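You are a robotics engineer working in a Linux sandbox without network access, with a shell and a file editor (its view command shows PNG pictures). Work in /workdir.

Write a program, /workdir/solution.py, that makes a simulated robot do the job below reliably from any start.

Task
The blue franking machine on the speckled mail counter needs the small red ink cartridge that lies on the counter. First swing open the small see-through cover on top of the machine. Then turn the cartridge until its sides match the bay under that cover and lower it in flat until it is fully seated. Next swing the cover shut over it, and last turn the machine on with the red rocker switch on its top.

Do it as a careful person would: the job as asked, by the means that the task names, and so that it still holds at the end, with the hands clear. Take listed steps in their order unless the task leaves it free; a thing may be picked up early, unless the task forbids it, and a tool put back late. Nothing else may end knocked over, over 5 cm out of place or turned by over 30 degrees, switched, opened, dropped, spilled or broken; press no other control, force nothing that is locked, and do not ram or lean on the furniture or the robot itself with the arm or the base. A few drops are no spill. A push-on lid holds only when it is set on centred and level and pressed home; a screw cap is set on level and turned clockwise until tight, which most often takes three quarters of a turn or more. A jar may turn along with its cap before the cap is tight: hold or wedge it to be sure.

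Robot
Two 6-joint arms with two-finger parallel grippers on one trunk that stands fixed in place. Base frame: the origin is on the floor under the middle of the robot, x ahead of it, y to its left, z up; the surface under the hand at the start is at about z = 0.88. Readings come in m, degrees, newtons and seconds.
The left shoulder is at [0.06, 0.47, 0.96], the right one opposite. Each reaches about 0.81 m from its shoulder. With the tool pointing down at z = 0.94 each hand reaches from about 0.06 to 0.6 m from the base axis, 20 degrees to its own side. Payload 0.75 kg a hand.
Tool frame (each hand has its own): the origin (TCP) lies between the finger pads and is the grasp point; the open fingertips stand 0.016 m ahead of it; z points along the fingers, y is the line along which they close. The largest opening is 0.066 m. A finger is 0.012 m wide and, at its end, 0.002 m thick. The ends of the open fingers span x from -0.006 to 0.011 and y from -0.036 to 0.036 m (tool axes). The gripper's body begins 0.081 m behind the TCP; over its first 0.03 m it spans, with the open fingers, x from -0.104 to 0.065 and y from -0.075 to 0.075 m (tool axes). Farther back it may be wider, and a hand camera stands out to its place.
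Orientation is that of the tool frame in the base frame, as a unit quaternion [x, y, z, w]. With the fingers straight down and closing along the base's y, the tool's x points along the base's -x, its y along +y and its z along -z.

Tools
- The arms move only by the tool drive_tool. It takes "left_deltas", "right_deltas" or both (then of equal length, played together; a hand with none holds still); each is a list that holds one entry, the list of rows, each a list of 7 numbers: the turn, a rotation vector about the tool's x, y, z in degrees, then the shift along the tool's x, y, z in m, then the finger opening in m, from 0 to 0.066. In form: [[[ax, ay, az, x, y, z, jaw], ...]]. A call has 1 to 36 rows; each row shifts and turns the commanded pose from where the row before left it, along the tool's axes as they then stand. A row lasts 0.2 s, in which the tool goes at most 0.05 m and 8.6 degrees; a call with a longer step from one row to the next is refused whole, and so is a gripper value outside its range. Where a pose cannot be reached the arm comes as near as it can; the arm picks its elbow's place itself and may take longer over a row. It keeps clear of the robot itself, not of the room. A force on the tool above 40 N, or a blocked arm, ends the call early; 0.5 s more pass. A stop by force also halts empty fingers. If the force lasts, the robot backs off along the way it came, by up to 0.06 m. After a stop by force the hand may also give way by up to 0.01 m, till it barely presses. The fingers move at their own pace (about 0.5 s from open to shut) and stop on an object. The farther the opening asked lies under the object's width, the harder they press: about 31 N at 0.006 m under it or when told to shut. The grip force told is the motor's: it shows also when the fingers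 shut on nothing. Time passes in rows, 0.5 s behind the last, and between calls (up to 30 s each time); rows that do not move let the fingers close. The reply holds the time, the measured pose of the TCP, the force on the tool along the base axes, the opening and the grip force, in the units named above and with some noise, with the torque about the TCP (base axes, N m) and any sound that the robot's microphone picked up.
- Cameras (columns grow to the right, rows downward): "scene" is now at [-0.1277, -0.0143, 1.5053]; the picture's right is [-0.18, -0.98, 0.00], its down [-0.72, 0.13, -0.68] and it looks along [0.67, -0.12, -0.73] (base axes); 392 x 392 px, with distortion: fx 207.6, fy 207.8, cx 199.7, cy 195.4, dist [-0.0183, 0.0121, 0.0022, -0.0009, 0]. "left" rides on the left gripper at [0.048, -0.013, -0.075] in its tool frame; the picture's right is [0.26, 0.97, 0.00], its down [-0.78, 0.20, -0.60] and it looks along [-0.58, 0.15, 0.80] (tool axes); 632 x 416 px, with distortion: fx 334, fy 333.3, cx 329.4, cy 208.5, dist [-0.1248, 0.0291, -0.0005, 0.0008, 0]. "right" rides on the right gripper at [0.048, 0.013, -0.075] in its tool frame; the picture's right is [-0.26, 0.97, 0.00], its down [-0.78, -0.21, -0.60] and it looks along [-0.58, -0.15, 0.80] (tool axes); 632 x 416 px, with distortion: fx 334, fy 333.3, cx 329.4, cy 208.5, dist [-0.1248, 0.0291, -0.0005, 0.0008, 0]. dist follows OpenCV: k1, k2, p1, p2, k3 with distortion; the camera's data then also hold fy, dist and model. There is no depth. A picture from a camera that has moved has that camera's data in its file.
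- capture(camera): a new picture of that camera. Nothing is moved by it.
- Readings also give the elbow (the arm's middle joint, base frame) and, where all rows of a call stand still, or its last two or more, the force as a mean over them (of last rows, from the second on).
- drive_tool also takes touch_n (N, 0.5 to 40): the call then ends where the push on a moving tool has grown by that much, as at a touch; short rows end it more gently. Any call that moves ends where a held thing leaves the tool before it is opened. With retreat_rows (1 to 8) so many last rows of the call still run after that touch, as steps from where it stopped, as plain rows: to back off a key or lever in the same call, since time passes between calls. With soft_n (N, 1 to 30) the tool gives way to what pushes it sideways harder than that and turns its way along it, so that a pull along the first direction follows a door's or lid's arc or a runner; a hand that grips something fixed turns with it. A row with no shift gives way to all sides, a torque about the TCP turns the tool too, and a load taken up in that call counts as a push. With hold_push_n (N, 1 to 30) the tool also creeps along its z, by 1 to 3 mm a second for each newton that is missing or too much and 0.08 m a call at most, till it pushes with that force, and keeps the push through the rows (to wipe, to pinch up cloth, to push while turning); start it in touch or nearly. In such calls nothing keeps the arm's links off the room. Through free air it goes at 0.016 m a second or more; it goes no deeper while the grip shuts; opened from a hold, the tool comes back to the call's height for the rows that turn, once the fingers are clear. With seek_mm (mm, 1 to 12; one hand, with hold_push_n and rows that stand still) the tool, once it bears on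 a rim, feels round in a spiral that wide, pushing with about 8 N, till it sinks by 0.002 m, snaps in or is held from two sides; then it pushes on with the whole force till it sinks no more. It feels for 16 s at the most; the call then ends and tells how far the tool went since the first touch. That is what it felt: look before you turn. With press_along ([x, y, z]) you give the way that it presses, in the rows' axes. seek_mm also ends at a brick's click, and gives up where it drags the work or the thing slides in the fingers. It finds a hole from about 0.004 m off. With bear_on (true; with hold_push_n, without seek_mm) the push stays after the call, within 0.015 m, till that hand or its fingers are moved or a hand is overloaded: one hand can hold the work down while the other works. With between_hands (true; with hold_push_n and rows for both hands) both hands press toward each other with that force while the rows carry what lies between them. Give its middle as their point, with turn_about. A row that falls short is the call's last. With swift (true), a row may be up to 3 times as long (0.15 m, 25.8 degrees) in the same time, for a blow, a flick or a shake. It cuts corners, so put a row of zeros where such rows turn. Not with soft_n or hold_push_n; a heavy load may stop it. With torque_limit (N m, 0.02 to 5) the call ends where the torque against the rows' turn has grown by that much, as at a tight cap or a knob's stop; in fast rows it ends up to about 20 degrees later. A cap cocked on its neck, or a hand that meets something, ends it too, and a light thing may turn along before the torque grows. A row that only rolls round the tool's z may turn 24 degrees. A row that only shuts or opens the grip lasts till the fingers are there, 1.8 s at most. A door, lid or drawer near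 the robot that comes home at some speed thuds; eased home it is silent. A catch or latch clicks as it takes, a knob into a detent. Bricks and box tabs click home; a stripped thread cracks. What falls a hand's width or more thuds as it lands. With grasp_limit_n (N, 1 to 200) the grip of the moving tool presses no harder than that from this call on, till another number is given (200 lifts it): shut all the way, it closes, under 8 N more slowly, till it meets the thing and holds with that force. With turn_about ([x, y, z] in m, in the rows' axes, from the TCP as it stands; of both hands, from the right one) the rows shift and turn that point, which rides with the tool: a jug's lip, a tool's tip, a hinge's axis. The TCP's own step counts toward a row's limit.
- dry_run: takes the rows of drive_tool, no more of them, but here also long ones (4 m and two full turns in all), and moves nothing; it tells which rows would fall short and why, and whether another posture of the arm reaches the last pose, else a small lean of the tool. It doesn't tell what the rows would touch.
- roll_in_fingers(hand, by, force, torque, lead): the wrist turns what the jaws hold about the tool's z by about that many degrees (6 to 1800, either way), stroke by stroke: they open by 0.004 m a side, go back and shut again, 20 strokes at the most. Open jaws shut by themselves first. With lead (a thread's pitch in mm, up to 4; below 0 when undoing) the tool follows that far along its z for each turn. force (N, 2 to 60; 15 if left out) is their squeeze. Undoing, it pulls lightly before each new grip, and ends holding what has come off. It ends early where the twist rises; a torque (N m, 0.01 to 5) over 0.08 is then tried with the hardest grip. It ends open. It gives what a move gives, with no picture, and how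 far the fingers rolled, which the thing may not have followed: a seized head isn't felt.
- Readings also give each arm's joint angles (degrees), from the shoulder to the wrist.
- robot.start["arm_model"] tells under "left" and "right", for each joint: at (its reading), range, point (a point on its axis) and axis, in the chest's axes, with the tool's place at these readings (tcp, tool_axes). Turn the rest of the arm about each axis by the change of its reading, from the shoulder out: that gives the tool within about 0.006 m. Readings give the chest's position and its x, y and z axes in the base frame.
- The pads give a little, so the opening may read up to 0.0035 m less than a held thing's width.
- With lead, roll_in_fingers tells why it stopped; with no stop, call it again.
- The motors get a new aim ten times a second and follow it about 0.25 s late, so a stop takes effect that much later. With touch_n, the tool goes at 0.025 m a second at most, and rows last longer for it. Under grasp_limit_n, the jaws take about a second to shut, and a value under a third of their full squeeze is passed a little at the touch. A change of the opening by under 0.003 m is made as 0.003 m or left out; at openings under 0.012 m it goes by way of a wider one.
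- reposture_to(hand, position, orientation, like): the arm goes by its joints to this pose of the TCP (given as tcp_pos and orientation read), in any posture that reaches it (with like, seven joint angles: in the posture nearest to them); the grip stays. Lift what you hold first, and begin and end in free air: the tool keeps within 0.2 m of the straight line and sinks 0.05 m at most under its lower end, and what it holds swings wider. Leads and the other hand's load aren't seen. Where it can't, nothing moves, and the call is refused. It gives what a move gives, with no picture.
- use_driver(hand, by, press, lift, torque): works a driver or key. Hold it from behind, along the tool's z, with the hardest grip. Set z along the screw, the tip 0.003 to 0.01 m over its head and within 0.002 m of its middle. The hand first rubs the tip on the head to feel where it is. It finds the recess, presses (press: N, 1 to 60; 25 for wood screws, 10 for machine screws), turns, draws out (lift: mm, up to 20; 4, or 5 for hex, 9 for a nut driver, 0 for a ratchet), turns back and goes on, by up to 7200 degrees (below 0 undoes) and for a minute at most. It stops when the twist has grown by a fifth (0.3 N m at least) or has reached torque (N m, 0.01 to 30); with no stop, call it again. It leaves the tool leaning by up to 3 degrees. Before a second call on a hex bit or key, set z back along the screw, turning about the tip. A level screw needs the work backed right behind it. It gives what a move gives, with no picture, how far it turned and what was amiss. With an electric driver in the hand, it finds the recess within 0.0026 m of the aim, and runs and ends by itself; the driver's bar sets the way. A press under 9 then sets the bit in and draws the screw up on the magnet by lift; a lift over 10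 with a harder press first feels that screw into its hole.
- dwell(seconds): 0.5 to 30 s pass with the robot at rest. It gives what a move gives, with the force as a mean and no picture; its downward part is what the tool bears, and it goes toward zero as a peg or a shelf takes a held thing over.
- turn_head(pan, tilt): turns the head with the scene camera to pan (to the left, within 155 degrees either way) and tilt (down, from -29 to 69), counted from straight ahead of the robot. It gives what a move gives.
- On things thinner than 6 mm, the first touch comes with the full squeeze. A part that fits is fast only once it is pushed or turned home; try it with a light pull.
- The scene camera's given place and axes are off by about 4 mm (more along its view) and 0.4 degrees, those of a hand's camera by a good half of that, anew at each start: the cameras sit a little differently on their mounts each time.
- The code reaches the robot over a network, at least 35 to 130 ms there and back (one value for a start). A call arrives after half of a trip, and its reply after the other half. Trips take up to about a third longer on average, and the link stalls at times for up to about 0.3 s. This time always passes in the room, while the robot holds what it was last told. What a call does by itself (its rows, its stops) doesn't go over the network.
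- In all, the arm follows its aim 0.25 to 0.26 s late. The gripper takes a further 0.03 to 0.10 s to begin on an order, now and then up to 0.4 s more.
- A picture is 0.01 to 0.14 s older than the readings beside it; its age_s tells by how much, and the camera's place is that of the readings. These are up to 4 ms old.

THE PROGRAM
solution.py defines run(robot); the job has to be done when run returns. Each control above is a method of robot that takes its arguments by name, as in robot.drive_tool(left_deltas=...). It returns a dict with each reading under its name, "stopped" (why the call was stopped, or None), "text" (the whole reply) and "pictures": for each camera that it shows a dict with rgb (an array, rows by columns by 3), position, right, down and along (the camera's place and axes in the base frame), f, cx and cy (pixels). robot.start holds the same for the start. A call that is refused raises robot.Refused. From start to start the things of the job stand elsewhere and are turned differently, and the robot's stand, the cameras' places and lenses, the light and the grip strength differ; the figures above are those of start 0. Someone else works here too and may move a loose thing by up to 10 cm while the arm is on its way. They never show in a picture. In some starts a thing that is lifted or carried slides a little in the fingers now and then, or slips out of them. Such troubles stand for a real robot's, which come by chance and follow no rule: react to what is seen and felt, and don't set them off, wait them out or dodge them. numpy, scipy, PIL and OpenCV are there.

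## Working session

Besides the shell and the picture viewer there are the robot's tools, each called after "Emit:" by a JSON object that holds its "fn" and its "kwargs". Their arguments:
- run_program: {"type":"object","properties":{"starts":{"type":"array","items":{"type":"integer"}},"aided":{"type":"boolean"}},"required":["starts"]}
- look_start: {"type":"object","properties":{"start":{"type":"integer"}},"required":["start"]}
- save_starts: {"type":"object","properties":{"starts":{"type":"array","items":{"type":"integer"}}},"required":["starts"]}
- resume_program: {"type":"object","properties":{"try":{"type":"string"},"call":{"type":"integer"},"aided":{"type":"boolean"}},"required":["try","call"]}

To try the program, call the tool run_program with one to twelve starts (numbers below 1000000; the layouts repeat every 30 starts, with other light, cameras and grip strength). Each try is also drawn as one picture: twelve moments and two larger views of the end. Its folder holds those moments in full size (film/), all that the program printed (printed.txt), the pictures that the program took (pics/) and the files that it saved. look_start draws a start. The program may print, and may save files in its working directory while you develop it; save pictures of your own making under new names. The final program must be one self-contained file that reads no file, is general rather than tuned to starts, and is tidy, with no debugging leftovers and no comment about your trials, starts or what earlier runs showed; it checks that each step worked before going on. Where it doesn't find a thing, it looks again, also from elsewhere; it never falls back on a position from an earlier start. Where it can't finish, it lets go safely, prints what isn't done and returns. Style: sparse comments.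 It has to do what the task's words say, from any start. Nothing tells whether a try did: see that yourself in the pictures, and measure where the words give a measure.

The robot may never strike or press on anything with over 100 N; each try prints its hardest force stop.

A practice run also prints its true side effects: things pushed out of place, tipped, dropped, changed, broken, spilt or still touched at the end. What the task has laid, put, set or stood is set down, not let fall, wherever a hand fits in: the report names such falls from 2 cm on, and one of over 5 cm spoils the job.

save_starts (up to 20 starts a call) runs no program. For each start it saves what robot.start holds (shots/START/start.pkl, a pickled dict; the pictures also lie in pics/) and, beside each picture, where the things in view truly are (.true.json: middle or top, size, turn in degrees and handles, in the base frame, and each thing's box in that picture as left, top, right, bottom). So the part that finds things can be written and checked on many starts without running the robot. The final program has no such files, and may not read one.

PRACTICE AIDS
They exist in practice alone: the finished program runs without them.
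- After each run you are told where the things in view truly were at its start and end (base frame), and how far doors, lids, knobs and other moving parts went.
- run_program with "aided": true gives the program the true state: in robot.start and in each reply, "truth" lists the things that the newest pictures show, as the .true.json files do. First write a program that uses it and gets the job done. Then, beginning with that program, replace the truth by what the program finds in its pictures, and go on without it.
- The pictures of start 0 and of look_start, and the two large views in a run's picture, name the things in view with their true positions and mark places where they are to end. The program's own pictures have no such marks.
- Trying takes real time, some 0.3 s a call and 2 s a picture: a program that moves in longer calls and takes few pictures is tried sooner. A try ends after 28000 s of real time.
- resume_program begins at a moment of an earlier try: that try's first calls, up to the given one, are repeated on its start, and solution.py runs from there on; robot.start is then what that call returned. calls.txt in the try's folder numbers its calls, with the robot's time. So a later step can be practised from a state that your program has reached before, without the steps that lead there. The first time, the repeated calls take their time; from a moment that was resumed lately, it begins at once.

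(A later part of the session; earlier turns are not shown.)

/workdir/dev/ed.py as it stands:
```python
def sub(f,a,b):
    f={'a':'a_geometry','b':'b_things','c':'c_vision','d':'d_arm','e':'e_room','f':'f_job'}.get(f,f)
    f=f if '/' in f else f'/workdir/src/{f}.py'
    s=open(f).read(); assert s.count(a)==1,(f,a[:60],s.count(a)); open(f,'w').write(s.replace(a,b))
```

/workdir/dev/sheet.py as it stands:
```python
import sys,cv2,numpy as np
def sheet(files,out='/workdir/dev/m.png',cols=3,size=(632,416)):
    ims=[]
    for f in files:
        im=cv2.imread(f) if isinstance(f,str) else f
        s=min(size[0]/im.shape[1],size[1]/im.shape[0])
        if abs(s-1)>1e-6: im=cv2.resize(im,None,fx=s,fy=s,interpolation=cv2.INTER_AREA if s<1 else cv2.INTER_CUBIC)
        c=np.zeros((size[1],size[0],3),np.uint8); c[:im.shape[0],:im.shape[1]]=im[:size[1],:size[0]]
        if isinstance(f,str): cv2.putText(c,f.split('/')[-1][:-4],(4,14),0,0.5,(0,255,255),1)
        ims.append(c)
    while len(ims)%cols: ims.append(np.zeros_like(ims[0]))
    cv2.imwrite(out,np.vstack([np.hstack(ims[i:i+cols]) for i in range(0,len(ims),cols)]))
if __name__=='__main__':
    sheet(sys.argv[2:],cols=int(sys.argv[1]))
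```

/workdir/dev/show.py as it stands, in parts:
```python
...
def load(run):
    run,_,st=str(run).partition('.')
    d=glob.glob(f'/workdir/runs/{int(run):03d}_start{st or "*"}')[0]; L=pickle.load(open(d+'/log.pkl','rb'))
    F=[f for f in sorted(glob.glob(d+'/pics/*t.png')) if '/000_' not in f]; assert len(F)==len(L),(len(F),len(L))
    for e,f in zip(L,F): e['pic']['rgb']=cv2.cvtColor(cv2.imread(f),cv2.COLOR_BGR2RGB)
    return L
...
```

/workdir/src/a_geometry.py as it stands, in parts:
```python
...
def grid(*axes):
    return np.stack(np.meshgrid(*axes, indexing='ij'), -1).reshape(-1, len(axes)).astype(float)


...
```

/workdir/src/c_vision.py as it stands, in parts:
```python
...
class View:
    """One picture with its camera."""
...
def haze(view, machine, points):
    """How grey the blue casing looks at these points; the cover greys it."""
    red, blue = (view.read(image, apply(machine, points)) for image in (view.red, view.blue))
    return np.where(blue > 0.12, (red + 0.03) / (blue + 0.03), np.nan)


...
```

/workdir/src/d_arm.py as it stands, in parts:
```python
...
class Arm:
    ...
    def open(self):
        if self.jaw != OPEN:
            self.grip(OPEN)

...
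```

```bash
cd /workdir && head -c 29000 src/f_job.py
```

```text
# ---------------------------------------------------------------- the job

# how far the machine may be from where it was last seen: on arriving, and while working at it
ARRIVING, WORKING = np.array([0, 0, 3, 0.015, 0.015, 0]), np.array([0, 0, 0.7, 0.002, 0.002, 0])
# tool poses in the cartridge's frame: across any two faces, and the shallow ones that go with it into the bay
ANY_GRIPS = np.concatenate([RESTING[k] @ spin(Z, turn) @ spin(Y, np.arange(0, 360, 10)) @ shift(-0.004, 0, -0.015)
                            for k, turn in itertools.product((0, 2), (0, 90, 180, 270)) if (k, turn % 180) != (2, 90)])
BAY_PITCHES = np.arange(45, 76, 2.5)
BAY_GRIPS = shift(-0.003, 0, CARTRIDGE[Z] / 2 - 0.009) @ leaning(BAY_PITCHES) @ shift(-LOWER_TIP)
BEFORE_BAY, OVER_BAY, IN_BAY = shift(-0.065, 0, 0.07), shift(0, 0, 0.062), shift(0, 0, 0.032)
SEATED = shift(0, 0, CARTRIDGE[Z] / 2)


def backed_off(poses):
    return shift(0, 0, 0.015) @ poses @ shift(0.012, 0, -0.045)


def span(grips):
    """The cartridge's width between the fingers."""
    return np.abs(grips[..., :3, Y]) @ CARTRIDGE


def same_way_round(cartridge, like):
    """The cartridge looks the same after half a turn: the one of both poses that is nearer to like."""
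    return min(cartridge @ spin(Z, [0, 180]), key=lambda pose: np.linalg.norm(between(like, pose)[:3]))


def on_arc(angle, radius):
    return shift(HINGE) @ spin(Y, angle) @ shift(-np.asarray(radius, float), 0, 0) @ spin(Y, -np.asarray(angle))


class Job:
    def __init__(self, robot):
        self.robot = robot
        self.arms = [Arm(robot, name) for name in SIDE]
        self.busy = self.room = None
        self.cartridge = self.held = None
        self.luck = np.random.default_rng(0)
        self.setbacks = 0
        self.maybe_in_bay = False

    # ------------------------------------------------------------ getting about

    def cheapest(self, costs, what):
        """Index of the lowest cost; after setbacks the choice varies."""
        if not np.isfinite(costs).any():
            raise Trouble(f'{what} is out of reach')
        costs = costs + self.luck.uniform(0, min(0.3 * self.setbacks, 1), np.shape(costs))
        return np.unravel_index(np.argmin(costs), np.shape(costs))

    def travel(self, arm, goal):
        """Takes an arm to a pose or a posture by a free way, with the other arm parked."""
        if self.busy not in (None, arm):
            self.park()
        self.busy = arm
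        q = arm.joints_for(goal) if goal.ndim == 2 else goal
        if not np.isfinite(q).all():
            raise Trouble(f'a place is out of the {arm.name} arm\'s reach')
        lying = [(self.cartridge, CARTRIDGE / 2)] if self.cartridge is not None else []
        arm.follow(self.room.route(arm, q, hand_points(arm.width, self.held), lying), 0.035)
        if arm.miss(arm.pose(q))[0] > 0.025:
            arm.command = None
            raise Trouble(f'the {arm.name} arm did not get through')

    def park(self):
        if self.busy:
            self.travel(self.busy, self.busy.home)
        self.busy = None

    def stance(self, places, tips, pitches, what, points=BODY):
        """Picks an arm and brings it to the machine; gives it with tool poses that take the tips through the places."""
        options = grid(pitches, [8, 14, 20, 25, 30, 37, 45], [-45, -30, -15, 0, 15, 30, 45])

        def weigh(arm):
            runs = places @ leaning(options[:, :1], arm.side * options[:, 1:2]) @ spin(Z, arm.side * options[:, 2:]) @ shift(-tips)
            return runs, self.room.cost(arm, self.room.machine @ runs, points) + np.abs(options) @ [0.04, 0.02, 0.03]

        arm = self.arms[self.cheapest([weigh(arm)[1].min() + 0.5 * (arm is not self.busy) for arm in self.arms], what)[0]]
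        self.visit_machine(arm)
        runs, costs = weigh(arm)
        return arm, runs[self.cheapest(costs, what)]

    def recover(self):
        """Gets the hand clear after a setback; a cartridge that it still holds is set down."""
        self.setbacks += 1
        arm = self.busy
        if arm is None:
            return
        with contextlib.suppress(Trouble):
            if self.held is None or arm.width < 0.02:
                self.held = None
                if arm.width > max(arm.jaw + 0.005, 0.02):
                    arm.grip(min(arm.width + 0.012, OPEN))
                arm.trace(shift(0, 0, 0.02) @ arm.pose() @ shift(0, 0, -0.03), free=False)
            else:
                arm.follow([arm.q - [0, 4, 0, 0, 0, 0]], 0.008, free=False)
                places, to_go = self.resting_places()
                costs = self.grip_costs(arm, places @ inv(self.held), arm.width) + to_go
                self.set_down(arm, places[self.cheapest(costs, 'the counter')])

    # ------------------------------------------------------------ finding things

    def scene_views(self):
        """Pictures from the head: as it stands, then with the arms parked and from other angles."""
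        yield View(self.robot.capture(camera='scene')['pictures']['scene'])
        self.park()
        for pan, tilt in ((0, 48), (25, 52), (-25, 52), (0, 62), (0, 38)):
            self.robot.turn_head(pan=pan, tilt=tilt)
            yield View(self.robot.capture(camera='scene')['pictures']['scene'])

    def locate_machine(self):
        for view in self.scene_views():
            machine = find_machine(view)
            if machine is not None:
                self.room = self.room or Room(machine)
                self.room.machine = machine
                return
        raise Trouble('the franking machine is not in sight')

    def sight_machine(self, arm, slack=WORKING):
        """Looks at the machine with the hand; gives the picture and the machine's pose in it, or None."""
        view = arm.capture()
        prior, spread, _ = arm.expect(self.room.machine, slack)
        fit = fit_machine(view, prior, spread, 9 if slack is ARRIVING else 3)
        if fit.matches < (100 if slack is ARRIVING else 50):
            return None
        self.room.machine = laid_flat(arm.learn(fit, self.room.machine, slack))[0]
        return view, fit.pose

    def visit_machine(self, arm):
        """Brings the open hand to where it sees the whole top of the machine."""
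        for _ in range(3):
            spots = grid([-0.085, -0.11, -0.14], [0.02, 0.06, 0.1], [0.1], [62, 72], [8 * arm.side, 20 * arm.side])
            places = shift(spots[:, :3]) @ leaning(spots[:, 3], spots[:, 4])
            costs = self.room.cost(arm, self.room.machine @ places[:, None], BODY) + np.abs(spots - spots[0]) @ [10, 8, 0, 0.03, 0.02]
            arm.open()
            self.travel(arm, self.room.machine @ places[self.cheapest(costs, 'the machine')])
            sight = self.sight_machine(arm, ARRIVING)
            if sight:
                return sight
            self.setbacks += 1
            self.park()
            self.locate_machine()
        raise Trouble('the hand camera does not find the machine')

    def align(self, arm, place):
        """Brings the tool near a place in the machine's frame, by sight; gives the last sight."""
        self.travel(arm, self.room.machine @ place)
        for _ in range(3):
            sight = self.sight_machine(arm)
            if not sight:
                raise Trouble('the machine is not where it was')
            if arm.miss(self.room.machine @ place)[0] < 0.004:
                break
            arm.trace(self.room.machine @ place)
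        return sight

    def red_patches(self, view, camera):
        """Places on the counter or the machine where a picture shows red of about the cartridge's size."""
        places = []
        for pixel, area in blobs(view.redness() > 0.6, 4):
            place = self.room.first_hit(camera, view.rays(pixel)[0])
            if place is not None:
                local = apply(inv(self.room.machine), [place])[0]
                size = area * (np.linalg.norm(place - camera[:3, 3]) / view.focal[0]) ** 2
                control = min(np.linalg.norm(local - spot) for spot in (ROCKER, FRONT_KEYS[3][0][:3, 3])) < 0.035
                if (2.5e-4 if control else 1e-4) < size < 3.5e-3 and -0.38 < local[Y] < 0.66 and place[Z] > COUNTER_Z:
                    places.append(place + 0.015 * unit((place - camera[:3, 3]) * [1, 1, 0]))
        return places

    def see_cartridge(self, arm, view, starts, least=0.45):
        """Looks for the cartridge round these poses, and keeps its pose if the fit has the least merit."""
        def sighting(rough):
            fit = fit_cartridge(view, [rough], rough, np.diag([8] * 3 + [0.008] * 3) ** 2)
            flat, axis = laid_flat(arm.camera() @ fit.pose)
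            flat[Z, 3] = COUNTER_Z + CARTRIDGE[axis] / 2
            slack = np.r_[30 * np.eye(3)[axis], 0.03 * (1 - np.eye(3)[axis])]
            prior, spread, _ = arm.expect(flat, slack)
            off = between(prior, fit.pose)
            oddness = min(off @ inv(spread + 4 * fit.spread) @ off / 25, 1)
            return fit.share - 0.25 * oddness, oddness < 1, fit, flat, slack

        rough = search_cartridge(view, inv(arm.camera()) @ starts)
        # its sides are so alike that a quarter turn can pass for a change of distance
        turned = search_cartridge(view, shift(np.outer([-0.15, 0, 0.15], rough[:3, 3])) @ rough @ spin(Z, 90))
        merit, on_counter, fit, flat, slack = max(sighting(rough), sighting(turned), key=lambda seen: seen[0])
        if merit < least:
            return False
        pose = arm.camera() @ fit.pose
        if on_counter:
            prior, spread, _ = arm.expect(flat, slack)
            pose = laid_flat(arm.learn(fit_cartridge(view, [fit.pose, prior], prior, spread), flat, slack))[0]
        self.cartridge = pose if self.cartridge is None else same_way_round(pose, self.cartridge)
        return True

    def survey(self, arm, place):
        """Looks aslant with the hand at a place; True if the cartridge is there or near it."""
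        options = grid([-25, -10, 0, 65], np.arange(0, 360, 15), [1, 1.4])
        turns = grid(np.arange(0, 180, 15), *[[-0.012, 0, 0.012]] * 2)
        starts = ((shift(turns[:, 1], turns[:, 2], 0) @ spin(Z, turns[:, 0]))[:, None] @ RESTING).reshape(-1, 4, 4)
        for least in (0.65, 0.45):
            poses = shift(place) @ leaning(options[:, 0], options[:, 1]) @ shift(options[:, 2:] * [0.05, 0, -0.09])
            swing = np.nan_to_num(np.abs(arm.joints_for(poses) - arm.q).max(1))
            costs = self.room.cost(arm, poses[:, None], hand_points(OPEN), 0.035)
            costs += swing / 150 + (swing < 8) + options[:, 2] + np.abs(options[:, 0] + 10) / 60
            if not np.isfinite(costs).any():
                break
            arm.open()
            self.travel(arm, poses[self.cheapest(costs, 'the cartridge')])
            view = arm.capture()
            patches = sorted(self.red_patches(view, arm.camera())[:3], key=lambda patch: np.linalg.norm(patch - place))
            if any(self.see_cartridge(arm, view, shift(patch) @ starts, least) for patch in patches):
                return True
            if not patches or np.linalg.norm(patches[0] - place) > 0.15:
                break
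            place = patches[0]
        return False

    def look_again(self, arm):
        """Has this arm see the cartridge for itself."""
        if not self.survey(arm, self.cartridge[:3, 3]):
            raise Trouble('the cartridge is not where it was')

    def locate_cartridge(self):
        """Finds the cartridge with the head and then with a hand; gives the arm that has seen it."""
        def places():
            if self.cartridge is not None:
                yield self.cartridge[:3, 3]
            for view in self.scene_views():
                yield from self.red_patches(view, view.pose)[:2]

        for place in places():
            reach = [np.linalg.norm(place - shoulder(arm.side)) - 0.1 * (arm is self.loader) for arm in self.arms]
            arm = self.arms[np.argmin(reach)]
            if self.survey(arm, place):
                return arm
            self.cartridge = None
        raise Trouble('the ink cartridge is not in sight')

    # ------------------------------------------------------------ handling the cartridge

    def bay_costs(self, arm):
        runs = self.room.machine @ np.array([BEFORE_BAY, OVER_BAY, IN_BAY]) @ BAY_GRIPS[:, None]
        return self.room.cost(arm, runs, BODY, 0.004) + np.maximum(50 - BAY_PITCHES, (BAY_PITCHES - 50) / 4) / 6

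    @property
    def loader(self):
        """The arm that reaches the bay best."""
        return min(self.arms, key=lambda arm: self.bay_costs(arm).min())

    def grip_costs(self, arm, poses, width):
        runs = np.stack([backed_off(poses), poses, shift(0, 0, 0.03) @ poses], -3).reshape(-1, 3, 4, 4)
        return self.room.cost(arm, runs, hand_points(width + 0.016)).reshape(poses.shape[:-2])

    def loading_grips(self, cartridges):
        """Grips that serve for the bay, and what each costs on each cartridge beyond the least possible."""
        arm = self.loader
        grips, at_bay = np.concatenate([BAY_GRIPS, spin(Z, 180) @ BAY_GRIPS]), np.tile(self.bay_costs(arm), 2)
        poses = cartridges[:, None] @ grips
        costs = self.grip_costs(arm, poses, CARTRIDGE[Y]) + 0.3 * (1 - unit(poses[..., :2, Z])[..., X])
        return grips, np.where(cartridges[:, Z, Z, None] > 0.9, costs + at_bay - at_bay.min(), np.inf)

    def resting_places(self):
        """Poses on the counter's free front strip, and how far each leaves the cartridge from being loaded."""
        def strip(turn, faces):
            spots = grid([0.06, 0.085], np.linspace(-0.2, 0.2, 9), np.arange(0, 360, turn))
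            front = apply(self.room.counter, [[COUNTER_EDGE, 0, 0]])[0, X]
            places = ((shift(front + spots[:, 0], spots[:, 1], 0) @ spin(Z, spots[:, 2]))[:, None] @ faces).reshape(-1, 4, 4)
            places[:, Z, 3] = COUNTER_Z + np.abs(places[:, Z, :3]) @ CARTRIDGE / 2
            return places

        ready, others = strip(15, RESTING[:1]), strip(45, RESTING[[0, 2, 4]])[::2]
        costs = self.loading_grips(ready)[1].min(1)
        best = np.argsort(costs)[:120]
        detours = 30 - 20 * others[:, Z, Z] + 20 * np.abs(others[:, Y, 3] + 0.05 * self.loader.side)
        return np.concatenate([ready[best], others]), np.concatenate([costs[best], detours])

    def pick(self, arm, grip):
        width = span(grip)
        self.travel(arm, backed_off(self.cartridge @ grip))
        for _ in range(4):
            if not self.see_cartridge(arm, arm.capture(), shift(grid(*[[-0.012, 0, 0.012]] * 2, [0])) @ self.cartridge):
                raise Trouble('the cartridge is not where it was')
            distance, angle = arm.miss(backed_off(self.cartridge @ grip))
            if angle > 35 or not np.isfinite(self.grip_costs(arm, self.cartridge @ grip, width - 0.008)):
                raise Trouble('the cartridge can no longer be taken this way')
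            if distance < 0.006 and angle < 4:
                break
            arm.trace(backed_off(self.cartridge @ grip))
        arm.jaw = min(width + 0.016, OPEN)
        arm.settle(self.cartridge @ grip, 0.0015, 0.0015, free=False)
        arm.grip(0)
        if not width - 0.005 < arm.width < width + 0.002:
            raise Trouble('the fingers did not close on the cartridge as planned')
        self.held, self.cartridge = inv(grip), None
        arm.trace(shift(0, 0, 0.03) @ arm.pose())

    def check_hold(self, arm, view):
        """Measures how the cartridge sits in the fingers; False if the picture does not tell."""
        if arm.width < 0.02:
            raise Trouble('the cartridge has slipped out')
        prior, across = inv(arm.mount) @ self.held, np.abs(self.held[Y, :3]).round()
        spread = np.diag(np.r_[1.5 + 9 * across, 0.006 - 0.005 * across]) ** 2
        fit = fit_cartridge(view, [prior, search_cartridge(view, prior[None], 5, 0.004)], prior, spread)
        if fit.share > 0.6:
            self.held = arm.mount @ fit.pose
        return fit.share > 0.6

    def set_down(self, arm, place):
        self.travel(arm, shift(0, 0, 0.03) @ place @ inv(self.held))
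        self.check_hold(arm, arm.capture())
        arm.settle(shift(0, 0, 0.02) @ place @ inv(self.held), 0.003, 0.005)
        for depth in (0.004, 0.01, 0.018, 0.026):
            pose = shift(0, 0, -depth) @ place @ inv(self.held)
            arm.trace(pose, 0.005, free=False)
            if arm.pose()[Z, 3] > pose[Z, 3] + 0.003:
                break
        arm.trace(arm.pose(), free=False)
        self.cartridge, self.held = arm.pose() @ self.held, None
        arm.grip(min(arm.width + 0.018, OPEN))
        arm.trace(backed_off(arm.pose()))

    def restage(self, seen_by):
        """Lays the cartridge where the loading arm can take it the way the bay needs."""
        places, to_go = self.resting_places()
        costs = np.full((2, len(ANY_GRIPS), len(places)), np.inf)
        for (side, arm), (index, grip) in itertools.product(enumerate(self.arms), enumerate(ANY_GRIPS)):
            taking = self.grip_costs(arm, self.cartridge @ grip, span(grip)) + (arm is not seen_by)
            if np.isfinite(taking):
                costs[side, index] = taking + self.grip_costs(arm, places @ grip, span(grip)) + to_go
        side, index, place = self.cheapest(costs, 'the cartridge')
        if self.arms[side] is not seen_by:
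            self.look_again(self.arms[side])
        self.pick(self.arms[side], ANY_GRIPS[index])
        self.set_down(self.arms[side], places[place])

    def insert(self, arm):
        self.held = same_way_round(self.held, inv(BAY_GRIPS[4]))
        self.maybe_in_bay = True
        view, _ = self.align(arm, BEFORE_BAY @ inv(self.held))
        if not self.check_hold(arm, view):
            raise Trouble('the cartridge in the fingers can not be made out')
        arm.trace(self.room.machine @ np.array([BEFORE_BAY, shift(0, 0, 0.004) @ OVER_BAY]) @ inv(self.held))
        for lead in shift([0.0015, 0.0035, -0.0005], 0, 0):
            view = arm.capture()
            fit = fit_bay(view, *arm.expect(self.room.machine, WORKING)[:2])
            if fit.matches >= 28:
                self.room.machine = laid_flat(arm.learn(fit, self.room.machine, WORKING))[0]
            self.check_hold(arm, view)
            # the fingers don't fit into the bay, so they stop just over its rim
            tip = apply(inv(self.held), [LOWER_TIP, UPPER_TIP])[:, Z].min()
            deepest = shift(0, 0, max(RIM + 0.0025 - tip, CARTRIDGE[Z] / 2))
            over, inside = self.room.machine @ lead @ np.array([OVER_BAY, deepest]) @ inv(self.held)
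            arm.settle(over, 0.001, 0.005)
            if arm.lower(inside) < 0.005:
                break
            arm.trace(over, free=False)
        else:
            raise Trouble('the cartridge catches on the bay')
        self.held = None
        arm.grip(CARTRIDGE[Y] + 0.004)
        arm.trace(shift([0, -0.03], 0, [0.012, 0.025]) @ arm.pose(), 0.005)

    def look_into_bay(self):
        """The cartridge's pose in the machine's frame if it is in the bay label up, else None."""
        arm, (place,) = self.stance(shift(-0.045, 0, [0.065]), np.zeros(3), [60, 65, 70], 'the bay')
        view, machine = self.align(arm, place)
        prior = machine @ SEATED
        starts = prior @ shift(grid([-0.003, 0.003], [0], [0, 0.008, 0.016]))
        fit = fit_cartridge(view, starts, prior, np.diag([8, 8, 5, 0.004, 0.004, 0.01]) ** 2, sunk=True)
        return inv(machine) @ fit.pose if fit.share > 0.7 else None

    def seat(self):
        """Whether the cartridge lies flat on the bay's floor, after a nudge if it has stuck on the way."""
        for _ in range(3):
            cartridge = self.look_into_bay()
            if cartridge is None:
                return False
            top = apply(cartridge, grid([-0.01, 0, 0.01], [-0.013, 0, 0.013], [CARTRIDGE[Z] / 2]))
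            highest = top[np.argmax(top[:, Z])]
            if highest[Z] < CARTRIDGE[Z] + 0.0035:
                return True
            places = shift(highest[X], highest[Y], [highest[Z] + 0.02, CARTRIDGE[Z] - 0.002])
            arm, run = self.stance(places, LOWER_TIP, np.arange(40, 71, 5), 'the bay')
            arm.grip(0)
            self.travel(arm, self.room.machine @ run[0])
            arm.settle(self.room.machine @ run[0], 0.002, 0.005)
            arm.trace(self.room.machine @ run[[1, 0]], 0.004, free=False)
        return False

    # ------------------------------------------------------------ the steps

    def open_cover(self):
        angles = np.linspace(20, 101, 10)
        places = np.array([shift(-0.055, 0, 0.03), shift(-0.0295, 0, 0.029), *on_arc(angles, 0.054 - 8e-5 * angles), shift(-0.03, 0, 0.09)])
        arm, run = self.stance(places, UPPER_TIP, [70, 75, 80], 'the cover')
        self.align(arm, run[0])
        arm.grip(0)
        arm.trace(self.room.machine @ run[1], 0.005, free=False)
        arm.trace(self.room.machine @ shift(0, 0, 0.008) @ run[1], 0.004, free=False)
        rest = arm.q
        for force in (10, 15, 20, 26, 32):
            arm.push(rest, UPPER_TIP, force)
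            if arm.pose()[Z, 3] > (self.room.machine @ run[1])[Z, 3] + 0.016:
                break
        else:
            raise Trouble('the cover does not give way')
        height = (inv(self.room.machine) @ arm.pose())[Z, 3]
        arm.trace(self.room.machine @ run[2:-1][run[2:-1, Z, 3] > min(height, run[6, Z, 3])], 0.006, free=False)
        self.room.cover_open = True
        arm.trace(self.room.machine @ run[-1])
        if not bay_is_bare(*self.visit_machine(arm)):
            self.room.cover_open = False
            raise Trouble('the cover is still over the bay')

    def load_cartridge(self):
        if self.held is not None:
            raise Trouble('the cartridge can not be set down')
        if self.maybe_in_bay and self.cartridge is None and self.seat():
            return
        for bearable in np.arange(2.5, 8):
            arm = self.locate_cartridge()
            if arm is not self.loader and self.loading_grips(self.cartridge[None])[1].min() < bearable:
                arm = self.loader
                self.look_again(arm)
            grips, (costs,) = self.loading_grips(self.cartridge[None])
            if costs.min() < bearable:
                self.pick(arm, grips[self.cheapest(costs, 'the cartridge')])
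                self.insert(arm)
                if not self.seat():
                    raise Trouble('the cartridge is not seated')
                return
            self.restage(arm)
        raise Trouble('the cartridge can not be taken the way the bay needs')

    def shut_cover(self):
        dragging = [on_arc(60, 0.085), on_arc(100, 0.075), *on_arc(np.linspace(100, 14, 11), 0.058)]
        places = np.array([*dragging, *shift(-0.027, 0, [0.06, 0.042])])
        tips = np.array([FINGER_BELLY] * len(dragging) + [LOWER_TIP] * 2)
        arm, run = self.stance(places, tips, np.arange(45, 76, 5), 'the cover')
        self.align(arm, shift(-0.03, 0, 0.02) @ run[-2])
        arm.grip(0)
        arm.trace(self.room.machine @ run[:2], 0.012)
        arm.settle(self.room.machine @ run[1], 0.002, 0.003)
        arm.trace(self.room.machine @ run[2:-2], 0.005, free=False)
        self.room.cover_open = False
        arm.settle(self.room.machine @ run[-2], 0.0015, 0.005)
        arm.press(self.room.machine @ run[-1], LOWER_TIP, (8, 13, 18, 24, 30))
        arm.trace(self.room.machine @ run[-2])
        if not cover_is_shut(*self.visit_machine(arm)):
            self.room.cover_open = True
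            raise Trouble('the cover has not caught')

    def switch_on(self):
        """Presses the rocker's far half with the open hand's right finger, which keeps the hand off the cover."""
        tip, skin = LOWER_TIP + [0, OPEN / 2 + 0.001, 0], hand_points(OPEN)
        places = shift(ROCKER + [[-0.05, -0.035, 0.04], [0.008, 0, 0.024], [0.008, 0, 0.005]])
        all_but_that_finger = skin[(skin[:, Y] < 0) | (skin[:, Z] < -0.05)]
        arm, run = self.stance(places, tip, np.arange(40, 61, 2.5), 'the switch', all_but_that_finger)
        self.align(arm, run[0])
        arm.settle(self.room.machine @ run[1], 0.0012, 0.005)
        arm.press(self.room.machine @ run[2], tip, (5, 9, 14, 20))
        arm.trace(self.room.machine @ run[0])
        if not display_is_on(*self.visit_machine(arm)):
            raise Trouble('the display is still blank')


def run(robot):
    job = Job(robot)
    steps = [('find the machine', job.locate_machine, 1), ('open the cover', job.open_cover, 3),
             ('seat the cartridge', job.load_cartridge, 12), ('shut the cover', job.shut_cover, 3),
             ('switch the machine on', job.switch_on, 3)]
    for number, (_, step, attempts) in enumerate(steps):
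        for _ in range(attempts):
            try:
                step()
                break
            except Trouble as trouble:
                reason = trouble
                job.recover()
        else:
            print(f'Not done: {", ".join(name for name, _, _ in steps[number:])} ({reason}).')
            break
    with contextlib.suppress(Trouble):
        job.park()
```

```bash
cd /workdir && cat dev/log.py dev/show.py dev/t22.py dev/build.sh dev/ed.py; ls runs | tail -25; ls runs/013_start83 runs/013_start83/pics
```

```text
import pickle, time, sys, traceback, zlib
np.set_printoptions(precision=1, suppress=True, linewidth=200)
LOG = []
class Spy:
    def __init__(self, robot):
        self.r = robot; self.start = robot.start; self.Refused = robot.Refused; self.n = 0; self.t = 0; self.truth = {}
    def __getattr__(self, name):
        def call(**kw):
            try: out = getattr(self.r, name)(**kw)
            except self.Refused as e:
                P('!! refused', name, str(e)[:200]); raise
            self.n += 1; self.t = out.get('time', self.t)
            if out.get('stopped'): P('!! stopped', name, out['stopped'])
            for line in out['text'].split('\n'):
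                if name != 'capture' and not any(line.startswith(k) for k in ('time', 'left', 'right', 'chest', 'head', 'stop')): P('..', line[:200])
            for t in out.get('truth') or []: self.truth[t['name']] = t
            self.out = out
            return out
        return call
SPY = None
def P(*a):
    line = ' '.join(map(str, (f'{SPY.n:3d} {SPY.t:4.0f}',) + a)); open('trace.txt', 'a').write(line + '\n')
    if '##' in line or '!!' in line: print(line[:110])
def tr(key, field='now'): return next((t.get(field) for t in SPY.out.get('truth') or [] if key in t['name']), None)
def where(): return '<'.join([f.name for f in traceback.extract_stack()[::-1] if f.name not in ('where', 'wrapped', '<genexpr>', '<lambda>', 'sight_machine', 'see_cartridge', 'sighting') and not f.name.startswith('log_')][:2]).split('<run')[0]
def six(m): return f'{m[:3]} {m[3:] * 1e3}'
def wrap(owner, name):
    def deco(f):
        orig = getattr(owner, name) if owner else globals()[name]
        def wrapped(*a, **k): return f(orig, *a, **k)
        if owner: setattr(owner, name, wrapped)
        else: globals()[name] = wrapped
    return deco
@wrap(Trouble, '__init__')
def log_(orig, self, *a): P('## TROUBLE', *a, '@', where())
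@wrap(Arm, 'capture')
def log_(orig, self):
    v = orig(self); pic = dict(SPY.out['pictures'][self.name]); 
    LOG.append(dict(n=SPY.n, tag=where(), pic=pic, truth=SPY.out.get('truth'), mount=self.mount, arm=self.name, camera=self.camera(), fits=[], q=self.q, error=self.error, doubt=self.doubt, width=self.width)); return v
@wrap(None, 'fit_machine')
def log_(orig, view, prior, spread, search):
    f = orig(view, prior, spread, search); LOG[-1]['fits'].append(('machine', prior, spread, f.pose, f.matches))
    P(f'M[{len(LOG) - 1}]', f.matches, 'sur %.1f' % f.surprise, six(between(prior, f.pose)), 'cov', tr('cover'), 'sw', tr('switch'), where()); return f
@wrap(None, 'fit_cartridge')
def log_(orig, view, starts, prior, spread, **k):
    f = orig(view, starts, prior, spread, **k); LOG[-1]['fits'].append(('cart', prior, spread, f.pose, f.share, starts[-1], starts, k))
    P(f'C[{len(LOG) - 1}]', '%.2f' % f.share, 'sur %.1f' % f.surprise, six(between(prior, f.pose)), where()); return f
@wrap(Job, 'see_cartridge')
def log_(orig, self, arm, view, starts, *a):
    LOG[-1].update(machine=self.room.machine, before=self.cartridge, starts=starts if len(starts) < 20 else None)
    ok = orig(self, arm, view, starts, *a)
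    if ok: c = self.cartridge; P('   cart', arm.name, c[:3, 3] * 1e3, 'yaw %.1f up %.2f' % (np.degrees(np.arctan2(c[1, 1], c[0, 1])), c[2, 2]), 'true', tr('cartridge', 'centre'), tr('cartridge', 'yaw'))
    return ok
def pitch_head(T): return 'pitch %.0f head %.0f cam %s' % (np.degrees(np.arccos(np.clip(-T[2, 2], -1, 1))), np.degrees(np.arctan2(T[1, 2], T[0, 2])), 'top' if T[2, 0] > 0 else 'low')
@wrap(Job, 'pick')
def log_(orig, self, arm, grip):
    P('PICK', arm.name, pitch_head(self.cartridge @ grip), 'span %.3f' % span(grip), arm.joints_for(self.cartridge @ grip)); orig(self, arm, grip); P('   width', arm.width)
@wrap(Job, 'set_down')
def log_(orig, self, arm, place):
    P('SET', place[:3, 3] * 1e3, 'up %.1f' % place[2, 2], pitch_head(place @ inv(self.held)), arm.joints_for(place @ inv(self.held))); orig(self, arm, place); P('   set off', (self.cartridge - place)[:3, 3] * 1e3)
@wrap(Job, 'stance')
def log_(orig, self, *a):
    arm, run = orig(self, *a); P('STANCE', a[3], arm.name, pitch_head(run[0]), 'roll %.0f' % np.degrees(np.arcsin(run[0][2, 1] / np.hypot(*run[0][2, :2]))), 'bend %.0f' % (arm.joints_for(self.room.machine @ run)[:, 2].min() - 11.3)); return arm, run
@wrap(Job, 'check_hold')
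def log_(orig, self, arm, view):
    ok = orig(self, arm, view); g = inv(self.held); P('   hold', ok, 'tip', apply(g, [LOWER_TIP])[0] * 1e3, pitch_head(g), 'w', arm.width); return ok
@wrap(Arm, 'push')
def log_(orig, self, rest, point, force):
    orig(self, rest, point, force); r = self.reply
    P('push', force, 'moved', (apply(self.pose(), [point]) - apply(self.pose(rest), [point]))[0] * 1e3, 'lag', np.round(self.q - self.command, 2).tolist(), 'F', r[self.name + '_wrist_force'])
PUSH = []
@wrap(Arm, 'send')
def log_(orig, self, commands, *a):
    try: orig(self, commands, *a)
    finally:
        r = self.reply
        PUSH.append((SPY.n, self.side, self.q, commands[-1], r[self.name + '_wrist_force'], r[self.name + '_torque'], bool(r['stopped']), where(), self.error.copy()))
        if r['stopped']: P('   F', r[self.name + '_wrist_force'], r[self.name + '_torque'], 'q', self.q)
@wrap(None, 'fit_bay')
def log_(orig, view, prior, spread):
    f = orig(view, prior, spread); LOG[-1]['fits'].append(('machine', prior, spread, f.pose, f.matches))
    P(f'B[{len(LOG) - 1}]', f.matches, 'sur %.1f' % f.surprise, six(between(prior, f.pose))); return f
@wrap(Arm, 'trace')
def log_(orig, self, poses, step=0.008, free=True):
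    orig(self, poses, step, free)
    T = np.reshape(poses, (-1, 4, 4))[-1]
    if not free or 'insert' in where() or 'hover' in where(): P('   trace miss', (self.pose() - T)[:3, 3] * 1e3, between(T, self.pose())[:3], 'F', self.reply[self.name + '_wrist_force'], self.reply[self.name + '_torque'], 'bend %.0f' % (self.q[2] - 11.3), where().split('<')[0])
for _n in ('cover_is_shut', 'bay_is_bare', 'display_is_on'):
    @wrap(None, _n)
    def log_(orig, *a):
        r = orig(*a); P('  ', orig.__name__, r); return r
@wrap(None, 'run')
def log_(orig, robot):
    global SPY
    SPY = Spy(robot)
    try: orig(SPY)
    finally:
        for e in LOG: e['pic'].pop('rgb')
        pickle.dump(LOG, open('log.pkl', 'wb')); pickle.dump(PUSH, open('push.pkl', 'wb'))
import pickle,sys,cv2,numpy as np,glob,os
sys.path.insert(0,'/workdir/dev')
from sheet import sheet
exec('\n'.join(open(f).read() for f in sorted(glob.glob('/workdir/src/*.py'))))
def load(run):
    run,_,st=str(run).partition('.')
    d=glob.glob(f'/workdir/runs/{int(run):03d}_start{st or "*"}')[0]; L=pickle.load(open(d+'/log.pkl','rb'))
    F=[f for f in sorted(glob.glob(d+'/pics/*t.png')) if '/000_' not in f]; assert len(F)==len(L),(len(F),len(L))
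    for e,f in zip(L,F): e['pic']['rgb']=cv2.cvtColor(cv2.imread(f),cv2.COLOR_BGR2RGB)
    return L
def box(im,v,pose,col):
    c=grid(*[[-.5,.5]]*3)*CARTRIDGE; u=v.pixels(apply(pose,c))
    for a,b in itertools.combinations(range(8),2):
        if (c[a]!=c[b]).sum()==1: cv2.line(im,tuple((u[a]*16).astype(int).tolist()),tuple((u[b]*16).astype(int).tolist()),col,1,cv2.LINE_AA,4)
def draw(e,i,over=True):
    im=cv2.cvtColor(e['pic']['rgb'],cv2.COLOR_RGB2BGR); v=View(e['pic'])
    for f in e['fits'][-1:] if over else []:
        if f[0]=='cart': box(im,v,f[5],(255,128,0)); box(im,v,f[3],(0,255,0))
        else:
            for u in v.pixels(apply(f[3],np.vstack([KEY_EDGES,DISPLAY_EDGES])[:,0])): cv2.circle(im,tuple(np.round(u).astype(int).tolist()),1,(0,255,0),-1)
    cv2.putText(im,f"{i} {e['tag'][:40]}",(4,16),0,0.55,(0,255,255),2); return im
if __name__=='__main__':
    c=int(sys.argv[1]); ims=[]
    for a in sys.argv[2:]:
        if ':' in a: r,a=a.split(':'); L=load(r)
        ims.append(draw(L[int(a)],a))
    sheet(ims,cols=c,size=(632,416) if c<=3 else (474,312))
from show import *
np.set_printoptions(precision=2,suppress=True,linewidth=220)
for d in sorted(os.path.dirname(f) for f in glob.glob('/workdir/runs/*/log.pkl') if int(f.split('/')[3][:3])>=int(sys.argv[1])):
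    name=os.path.basename(d).replace('_start','.'); L=load(name); out=[]
    def bare(v,m):
        b=grid([0.023],np.linspace(-0.02,0.02,9),[0.024,0.028,0.032]); f=grid([-0.027],np.linspace(-0.02,0.02,9),[0.004,0.009])
        return np.nanmedian(haze(v,m,b))-np.nanmedian(haze(v,m,f))
    def disp(v,m):
        sp=grid(np.linspace(-0.009,0.009,13),np.linspace(-0.058,0.058,80),[0]); sh=np.nan_to_num(v.read(v.green,apply(m@DISPLAY[0],sp))).reshape(13,80)
        return (sh<0.7*ndimage.maximum_filter(sh,(13,9))).any(0).mean()
    def lip(v,m):
        an=np.arange(-3,6,0.25); l=grid([-0.0605],np.linspace(-0.024,0.024,25),[-0.0015])
        ab,be=(haze(v,m@shift(HINGE)@spin(Y,an+s),l) for s in (1.2,-1.2)); st=np.nan_to_num(np.clip(ab-be,-.3,.3)).mean(1); return '%.2f@%.1f'%(st.max(),an[st.argmax()])
    for i,e in enumerate(L):
        if not e['fits'] or e['fits'][0][0]!='machine': continue
        m=e['fits'][0][3]; t=e['tag']
        if i==0: v=View(e['pic']); out.append('shutbare %.2f'%bare(v,m))
        if t=='visit_machine<open_cover': v=View(e['pic']); out.append('bare %.2f lip %s off %.2f'%(bare(v,m),lip(v,m),disp(v,m)))
        if t=='visit_machine<shut_cover': v=View(e['pic']); out.append('lip %s'%lip(v,m))
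        if t=='visit_machine<switch_on': v=View(e['pic']); out.append('on %.2f'%disp(v,m))
        if 'look_into_bay' in t and len(e['fits'])==2:
            c=inv(m)@e['fits'][1][3]; top=apply(c,grid([-0.01,0,0.01],[-0.013,0,0.013],[CARTRIDGE[Z]/2])); out.append('seat %.2f %.1f'%(e['fits'][1][4],(top[:,2].max()-0.033)*1e3))
    mm={}
    for e in L:
        if e['fits'] and e['fits'][0][0]=='machine': k=e['tag'].split('<')[-1][:4] if 'align' in e['tag'] else e['tag'][:4]+'.'; mm[k]=min(mm.get(k,999),e['fits'][0][4])
    print(name,'|'.join(out),*mm.values())
cd /workdir
python3 - "$@" <<'P'
import glob,sys
parts=[open(f).read().strip('\n') for f in sorted(glob.glob('src/*.py'))]
s='\n\n\n'.join(parts)+'\n'
for f in sys.argv[1:]: s+=open(f).read()
open('solution.py','w').write(s)
compile(s,'solution.py','exec')
P
def sub(f,a,b):
    f={'a':'a_geometry','b':'b_things','c':'c_vision','d':'d_arm','e':'e_room','f':'f_job'}.get(f,f)
    f=f if '/' in f else f'/workdir/src/{f}.py'
    s=open(f).read(); assert s.count(a)==1,(f,a[:60],s.count(a)); open(f,'w').write(s.replace(a,b))
011_start13
011_start16
011_start21
011_start25
011_start29
012_start10
012_start15
012_start18
012_start3
012_start43
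012_start51
012_start55
012_start8
013_start64
013_start69
013_start71
013_start72
013_start74
013_start77
013_start79
013_start80
013_start82
013_start83
013_start84
013_start86
runs/013_start83:
calls.txt
film
film.png
log.pkl
pics
printed.txt
push.pkl
solution.py
trace.txt

runs/013_start83/pics:
000_left.json
000_left.png
000_right.json
000_right.png
000_scene.json
000_scene.png
001_scene.json
001_scene.png
006_right.json
006_right.png
008_right.json
008_right.png
020_right.json
020_right.png
021_scene.json
021_scene.png
027_left.json
027_left.png
030_left.json
030_left.png
039_left.json
039_left.png
049_right.json
049_right.png
052_right.json
052_right.png
054_right.json
054_right.png
061_right.json
061_right.png
063_right.json
063_right.png
072_right.json
072_right.png
074_right.json
074_right.png
076_right.json
076_right.png
079_right.json
079_right.png
092_right.json
092_right.png
094_right.json
094_right.png
097_right.json
097_right.png
099_right.json
099_right.png
106_right.json
106_right.png
```

```bash
cd /workdir && rm -f dev/m.png && python3 dev/show.py 2 013.83:0 1 2 3; ls -la dev/m.png
```

```text
-rw-r--r-- 1 agent agent 1644604 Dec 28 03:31 dev/m.png
```

View /workdir/dev/m.png

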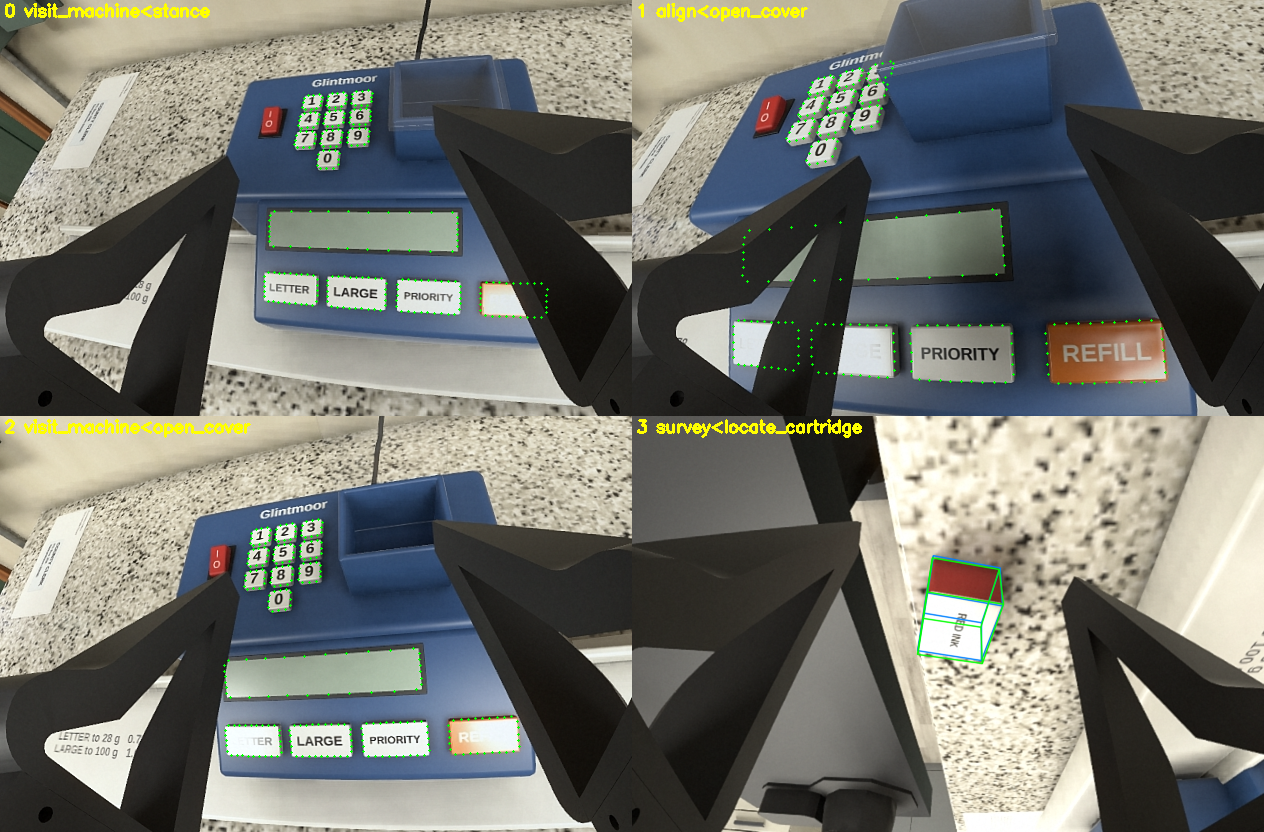

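```bash
cd /workdir && head -30 runs/013_start83/trace.txt
```

```text
  5   12 M[0] 251 sur 3.4 [ 0.2  2.7 -4.7] [ 16.  -28.3 -16.2] cov -0.0 sw -12.0 visit_machine<stance
  5   12 STANCE the cover right pitch 70 head 8 cam top roll 0 bend 85
  7   14 M[1] 210 sur 0.2 [ 0.3 -0.2 -0.5] [ 1.8 -0.6  1.7] cov -0.0 sw -12.0 align<open_cover
  9   18    trace miss [0.4 0.6 0.2] [ 0.2  0.  -0.7] F [-12.0, -7.3, -1.5] [0.09, 0.03, -0.06] bend 103 open_cover
 10   19    trace miss [-0.5  0.1 -1.2] [ 0.  -0.2 -0.2] F [0.8, -0.5, -10.4] [0.02, 0.04, 0.24] bend 103 open_cover
 11   20 push 10 moved [ 1.  -0.2 16.9] lag [-0.07, 2.0, 0.84, -0.19, -0.34, 0.52] F [-1.2, -1.4, -6.5]
 12   24    trace miss [-2.7  5.1  2.6] [ 0.6  0.2 -0.1] F [-22.1, -8.2, -1.7] [-0.03, -0.14, 0.14] bend 85 open_cover
 16   30 M[2] 263 sur 0.1 [0.  0.2 0.6] [-0.8  1.3 -1. ] cov 100.0 sw -12.0 visit_machine<open_cover
 16   30    bay_is_bare True
 21   42 C[3] 0.89 sur 0.7 [ 2.1 -2.2  0.6] [ 0.  -3.   4.9] survey<locate_cartridge
 21   42 C[3] 0.73 sur 1.8 [-1.1 -1.2 -2.7] [-6.8 -1.8  7.5] survey<locate_cartridge
 21   42 C[3] 0.87 sur 2.7 [ 4.  -0.9  0.1] [-0.   0.   1.8] survey<locate_cartridge
 21   42    cart left [275.2  73.7 897.1] yaw -102.9 up 1.00 true [0.274, 0.066, 0.896] -104.0
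 21   42 PICK left pitch 0 head -152 cam low span 0.048 [  61.5   22.    89.5    3.8   66.5 -131. ]
 23   50 C[4] 0.80 sur 1.1 [ 2.  -0.6 -1. ] [-1.9 -1.1  7.7] pick<restage
 23   50 C[4] 0.70 sur 1.2 [-2.3  4.4 -1.7] [-2.5  1.   6.6] pick<restage
 23   50 C[4] 0.80 sur 4.0 [-0.5 -0.3  0.5] [-0.   0.3  4.3] pick<restage
 23   50    cart left [276.8  72.3 896.7] yaw -102.2 up 1.00 true [0.274, 0.066, 0.896] -104.0
 24   53    trace miss [ 0.3 -1.7 -1.2] [-0.  -0.2 -0.5] F [2.6, -2.4, 5.5] [0.34, 0.18, -0.07] bend 77 settle
 25   54    trace miss [ 1.9 -1.3 -0.8] [-0.1  0.  -0. ] F [5.4, -13.2, -3.3] [-0.24, -0.06, 0.09] bend 77 settle
 26   54    trace miss [ 1.  -0.3 -0. ] [ 0.   0.1 -0.3] F [10.0, -17.0, -1.9] [0.25, 0.28, -0.05] bend 78 settle
 28   58    width 0.0468
 28   58 SET [283.8   0.  896.5] up 1.0 pitch 0 head 0 cam low [63.8 36.3 64.6  3.7 77.7 63.3]
 30   65 C[5] 0.83 sur 1.9 [-1.2 -0.2 -1. ] [ 0.5  0.8 -1.8] check_hold<set_down
 30   65    hold True tip [ 5.5 -0.7  0.8] pitch 1 head 98 cam top w 0.0468
 32   68    trace miss [ 0.1 -1.1  3.1] [ 0.1 -0.1 -0. ] F [7.5, -15.2, 16.2] [0.87, 0.36, -0.05] bend 51 set_down
 33   69    trace miss [-0.1 -0.  -0. ] [-0.  0.  0.] F [-1.6, 4.1, 5.5] [-0.05, -0.21, 0.04] bend 51 set_down
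 35   72    set off [ 0.  -1.1 -0.9]
 38   81 C[6] 0.93 sur 0.4 [-0.1 -1.3 -2.9] [ 1.  -1.6  3.6] survey<locate_cartridge
 38   81 C[6] 0.74 sur 0.6 [-0.1 -1.9 -5.7] [-0.5 -1.3  1.4] survey<locate_cartridge
```

```bash
cd /workdir/dev && cat > t24.py <<'E'
from show import *
import warnings; warnings.simplefilter('ignore')
np.set_printoptions(precision=2,suppress=True,linewidth=220)
res={'shut':[], 'open':[]}
def variants(v,m):
    b=grid([0.023],np.linspace(-0.02,0.02,9),[0.024,0.028,0.032]); f=grid([-0.027],np.linspace(-0.02,0.02,9),[0.004,0.009])
    f2=grid([-0.027],np.linspace(-0.025,0.025,11),[0.004,0.01,0.016])
    f3=np.vstack([f,grid([-0.042],np.linspace(-0.02,0.06,17),[-0.005])])
    hb,hf,h2,h3=haze(v,m,b),haze(v,m,f),haze(v,m,f2),haze(v,m,f3)
    return [np.nanmedian(hb)-np.nanmedian(hf), np.nanpercentile(hb,25)-np.nanpercentile(hf,25), np.nanpercentile(hb,25)-np.nanpercentile(h2,25), np.nanpercentile(hb,30)-np.nanpercentile(h3,30)]
for d in sorted(os.path.dirname(f) for f in glob.glob('/workdir/runs/*/log.pkl') if int(f.split('/')[3][:3])>=8):
    name=os.path.basename(d).replace('_start','.')
    try: L=load(name)
    except Exception as e: continue
    for i,e in enumerate(L):
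        if not e['fits'] or e['fits'][0][0]!='machine' or not e['tag'].startswith('visit'): continue
        cov=next((t.get('now') for t in e['truth'] or [] if 'cover' in t['name']),None)
        if cov is None or 3<cov<90: continue
        res['shut' if cov<=3 else 'open'].append(variants(View(e['pic']),e['fits'][0][3]))
for k,r in res.items():
    r=np.array(r); print(k,len(r)); print(np.nanpercentile(r,[0,2,10,50,90,98,100],axis=0).T, np.isnan(r).sum(0))
E
python3 t24.py
```

```text
shut 149
[[-0.02  0.03  0.24  0.52  0.55  0.56  0.58]
 [-0.04  0.18  0.23  0.3   0.44  0.49  0.51]
 [-0.02  0.21  0.23  0.3   0.44  0.49  0.51]
 [ 0.17  0.22  0.23  0.31  0.46  0.49  0.51]] [0 0 0 0]
open 110
[[-0.53  0.01  0.02  0.46  0.54  0.55  0.55]
 [-0.52  0.01  0.02  0.06  0.3   0.45  0.46]
 [-0.51  0.01  0.01  0.06  0.3   0.45  0.45]
 [-0.04  0.01  0.01  0.06  0.31  0.45  0.46]] [0 0 0 0]
```

```bash
cd /workdir/dev && sed -i "s/        res\['shut' if cov<=3 else 'open'\]/        if any('check_hold' in x['tag'] or 'insert' in x['tag'] for x in L[:i] if 'insert' in x['tag']): continue\n        res['shut' if cov<=3 else 'open']/" t24.py && python3 t24.py
```

```text
shut 36
[[-0.02  0.15  0.24  0.25  0.26  0.26  0.27]
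 [ 0.19  0.21  0.22  0.24  0.25  0.26  0.26]
 [ 0.19  0.21  0.22  0.23  0.24  0.26  0.26]
 [ 0.17  0.2   0.22  0.23  0.24  0.25  0.26]] [0 0 0 0]
open 39
[[-0.53 -0.12  0.01  0.02  0.02  0.03  0.03]
 [-0.52 -0.12  0.01  0.02  0.02  0.02  0.03]
 [-0.51 -0.11  0.01  0.02  0.02  0.02  0.02]
 [-0.04 -0.01  0.01  0.01  0.02  0.02  0.02]] [0 0 0 0]
```

```bash
cd /workdir/dev && python3 - <<'E'
from ed import sub
sub('c','''    back_wall = grid([0.023], np.linspace(-0.02, 0.02, 9), [0.024, 0.028, 0.032])
    front_wall = grid([-0.027], np.linspace(-0.02, 0.02, 9), [0.004, 0.009])
    return np.nanmedian(haze(view, machine, back_wall)) - np.nanmedian(haze(view, machine, front_wall)) < 0.1
''','''    back_wall = grid([0.023], np.linspace(-0.02, 0.02, 9), [0.024, 0.028, 0.032])
    front_wall = grid([-0.027], np.linspace(-0.02, 0.02, 9), [0.004, 0.009])
    deck = grid([-0.042], np.linspace(-0.02, 0.06, 17), [-0.005])
    inside, outside = (np.nanpercentile(haze(view, machine, points), 30) for points in (back_wall, [*front_wall, *deck]))
    return inside - outside < 0.1
''')
E
ls ../shots | tr '\n' ' '; python3 - <<'E'
import pickle,json,glob
for s in (0,1,2,5,6,7,16,27,28,29):
    f=glob.glob(f'/workdir/shots/{s}/pics/*scene*.true.json')
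    if not f: print(s,'none'); continue
    t=json.load(open(f[0])); t=t if isinstance(t,list) else t.get('things',t)
    st=pickle.load(open(f'/workdir/shots/{s}/start.pkl','rb'))
    print(s,[ (x['name'],x.get('centre'),x.get('yaw')) for x in t if 'cartridge' in x['name']], st['head pan, tilt'])
E
```

```text
0 1 10 11 12 13 14 15 16 17 18 19 2 20 21 22 23 24 25 26 27 28 29 3 4 5 6 7 8 9 0 [('franker ink cartridge', [0.385, 0.145, 0.896], -24.0)] [-10.2, 47.0]
1 [('franker ink cartridge', [0.263, 0.035, 0.896], -41.0)] [-8.4, 47.2]
2 [('franker ink cartridge', [0.387, 0.042, 0.896], 70.0)] [-5.8, 45.1]
5 [('franker ink cartridge', [0.331, 0.086, 0.896], -167.0)] [-1.8, 36.4]
6 [('franker ink cartridge', [0.277, 0.279, 0.896], 164.0)] [3.8, 48.5]
7 [('franker ink cartridge', [0.283, 0.352, 0.896], 170.0)] [9.1, 33.7]
16 [('franker ink cartridge', [0.323, 0.267, 0.896], 123.0)] [14.7, 38.2]
27 [('franker ink cartridge', [0.274, 0.094, 0.896], 68.0)] [8.2, 46.5]
28 [('franker ink cartridge', [0.344, 0.092, 0.896], -46.0)] [-2.9, 46.1]
29 [('franker ink cartridge', [0.34, 0.148, 0.896], 95.0)] [-1.5, 43.2]
```

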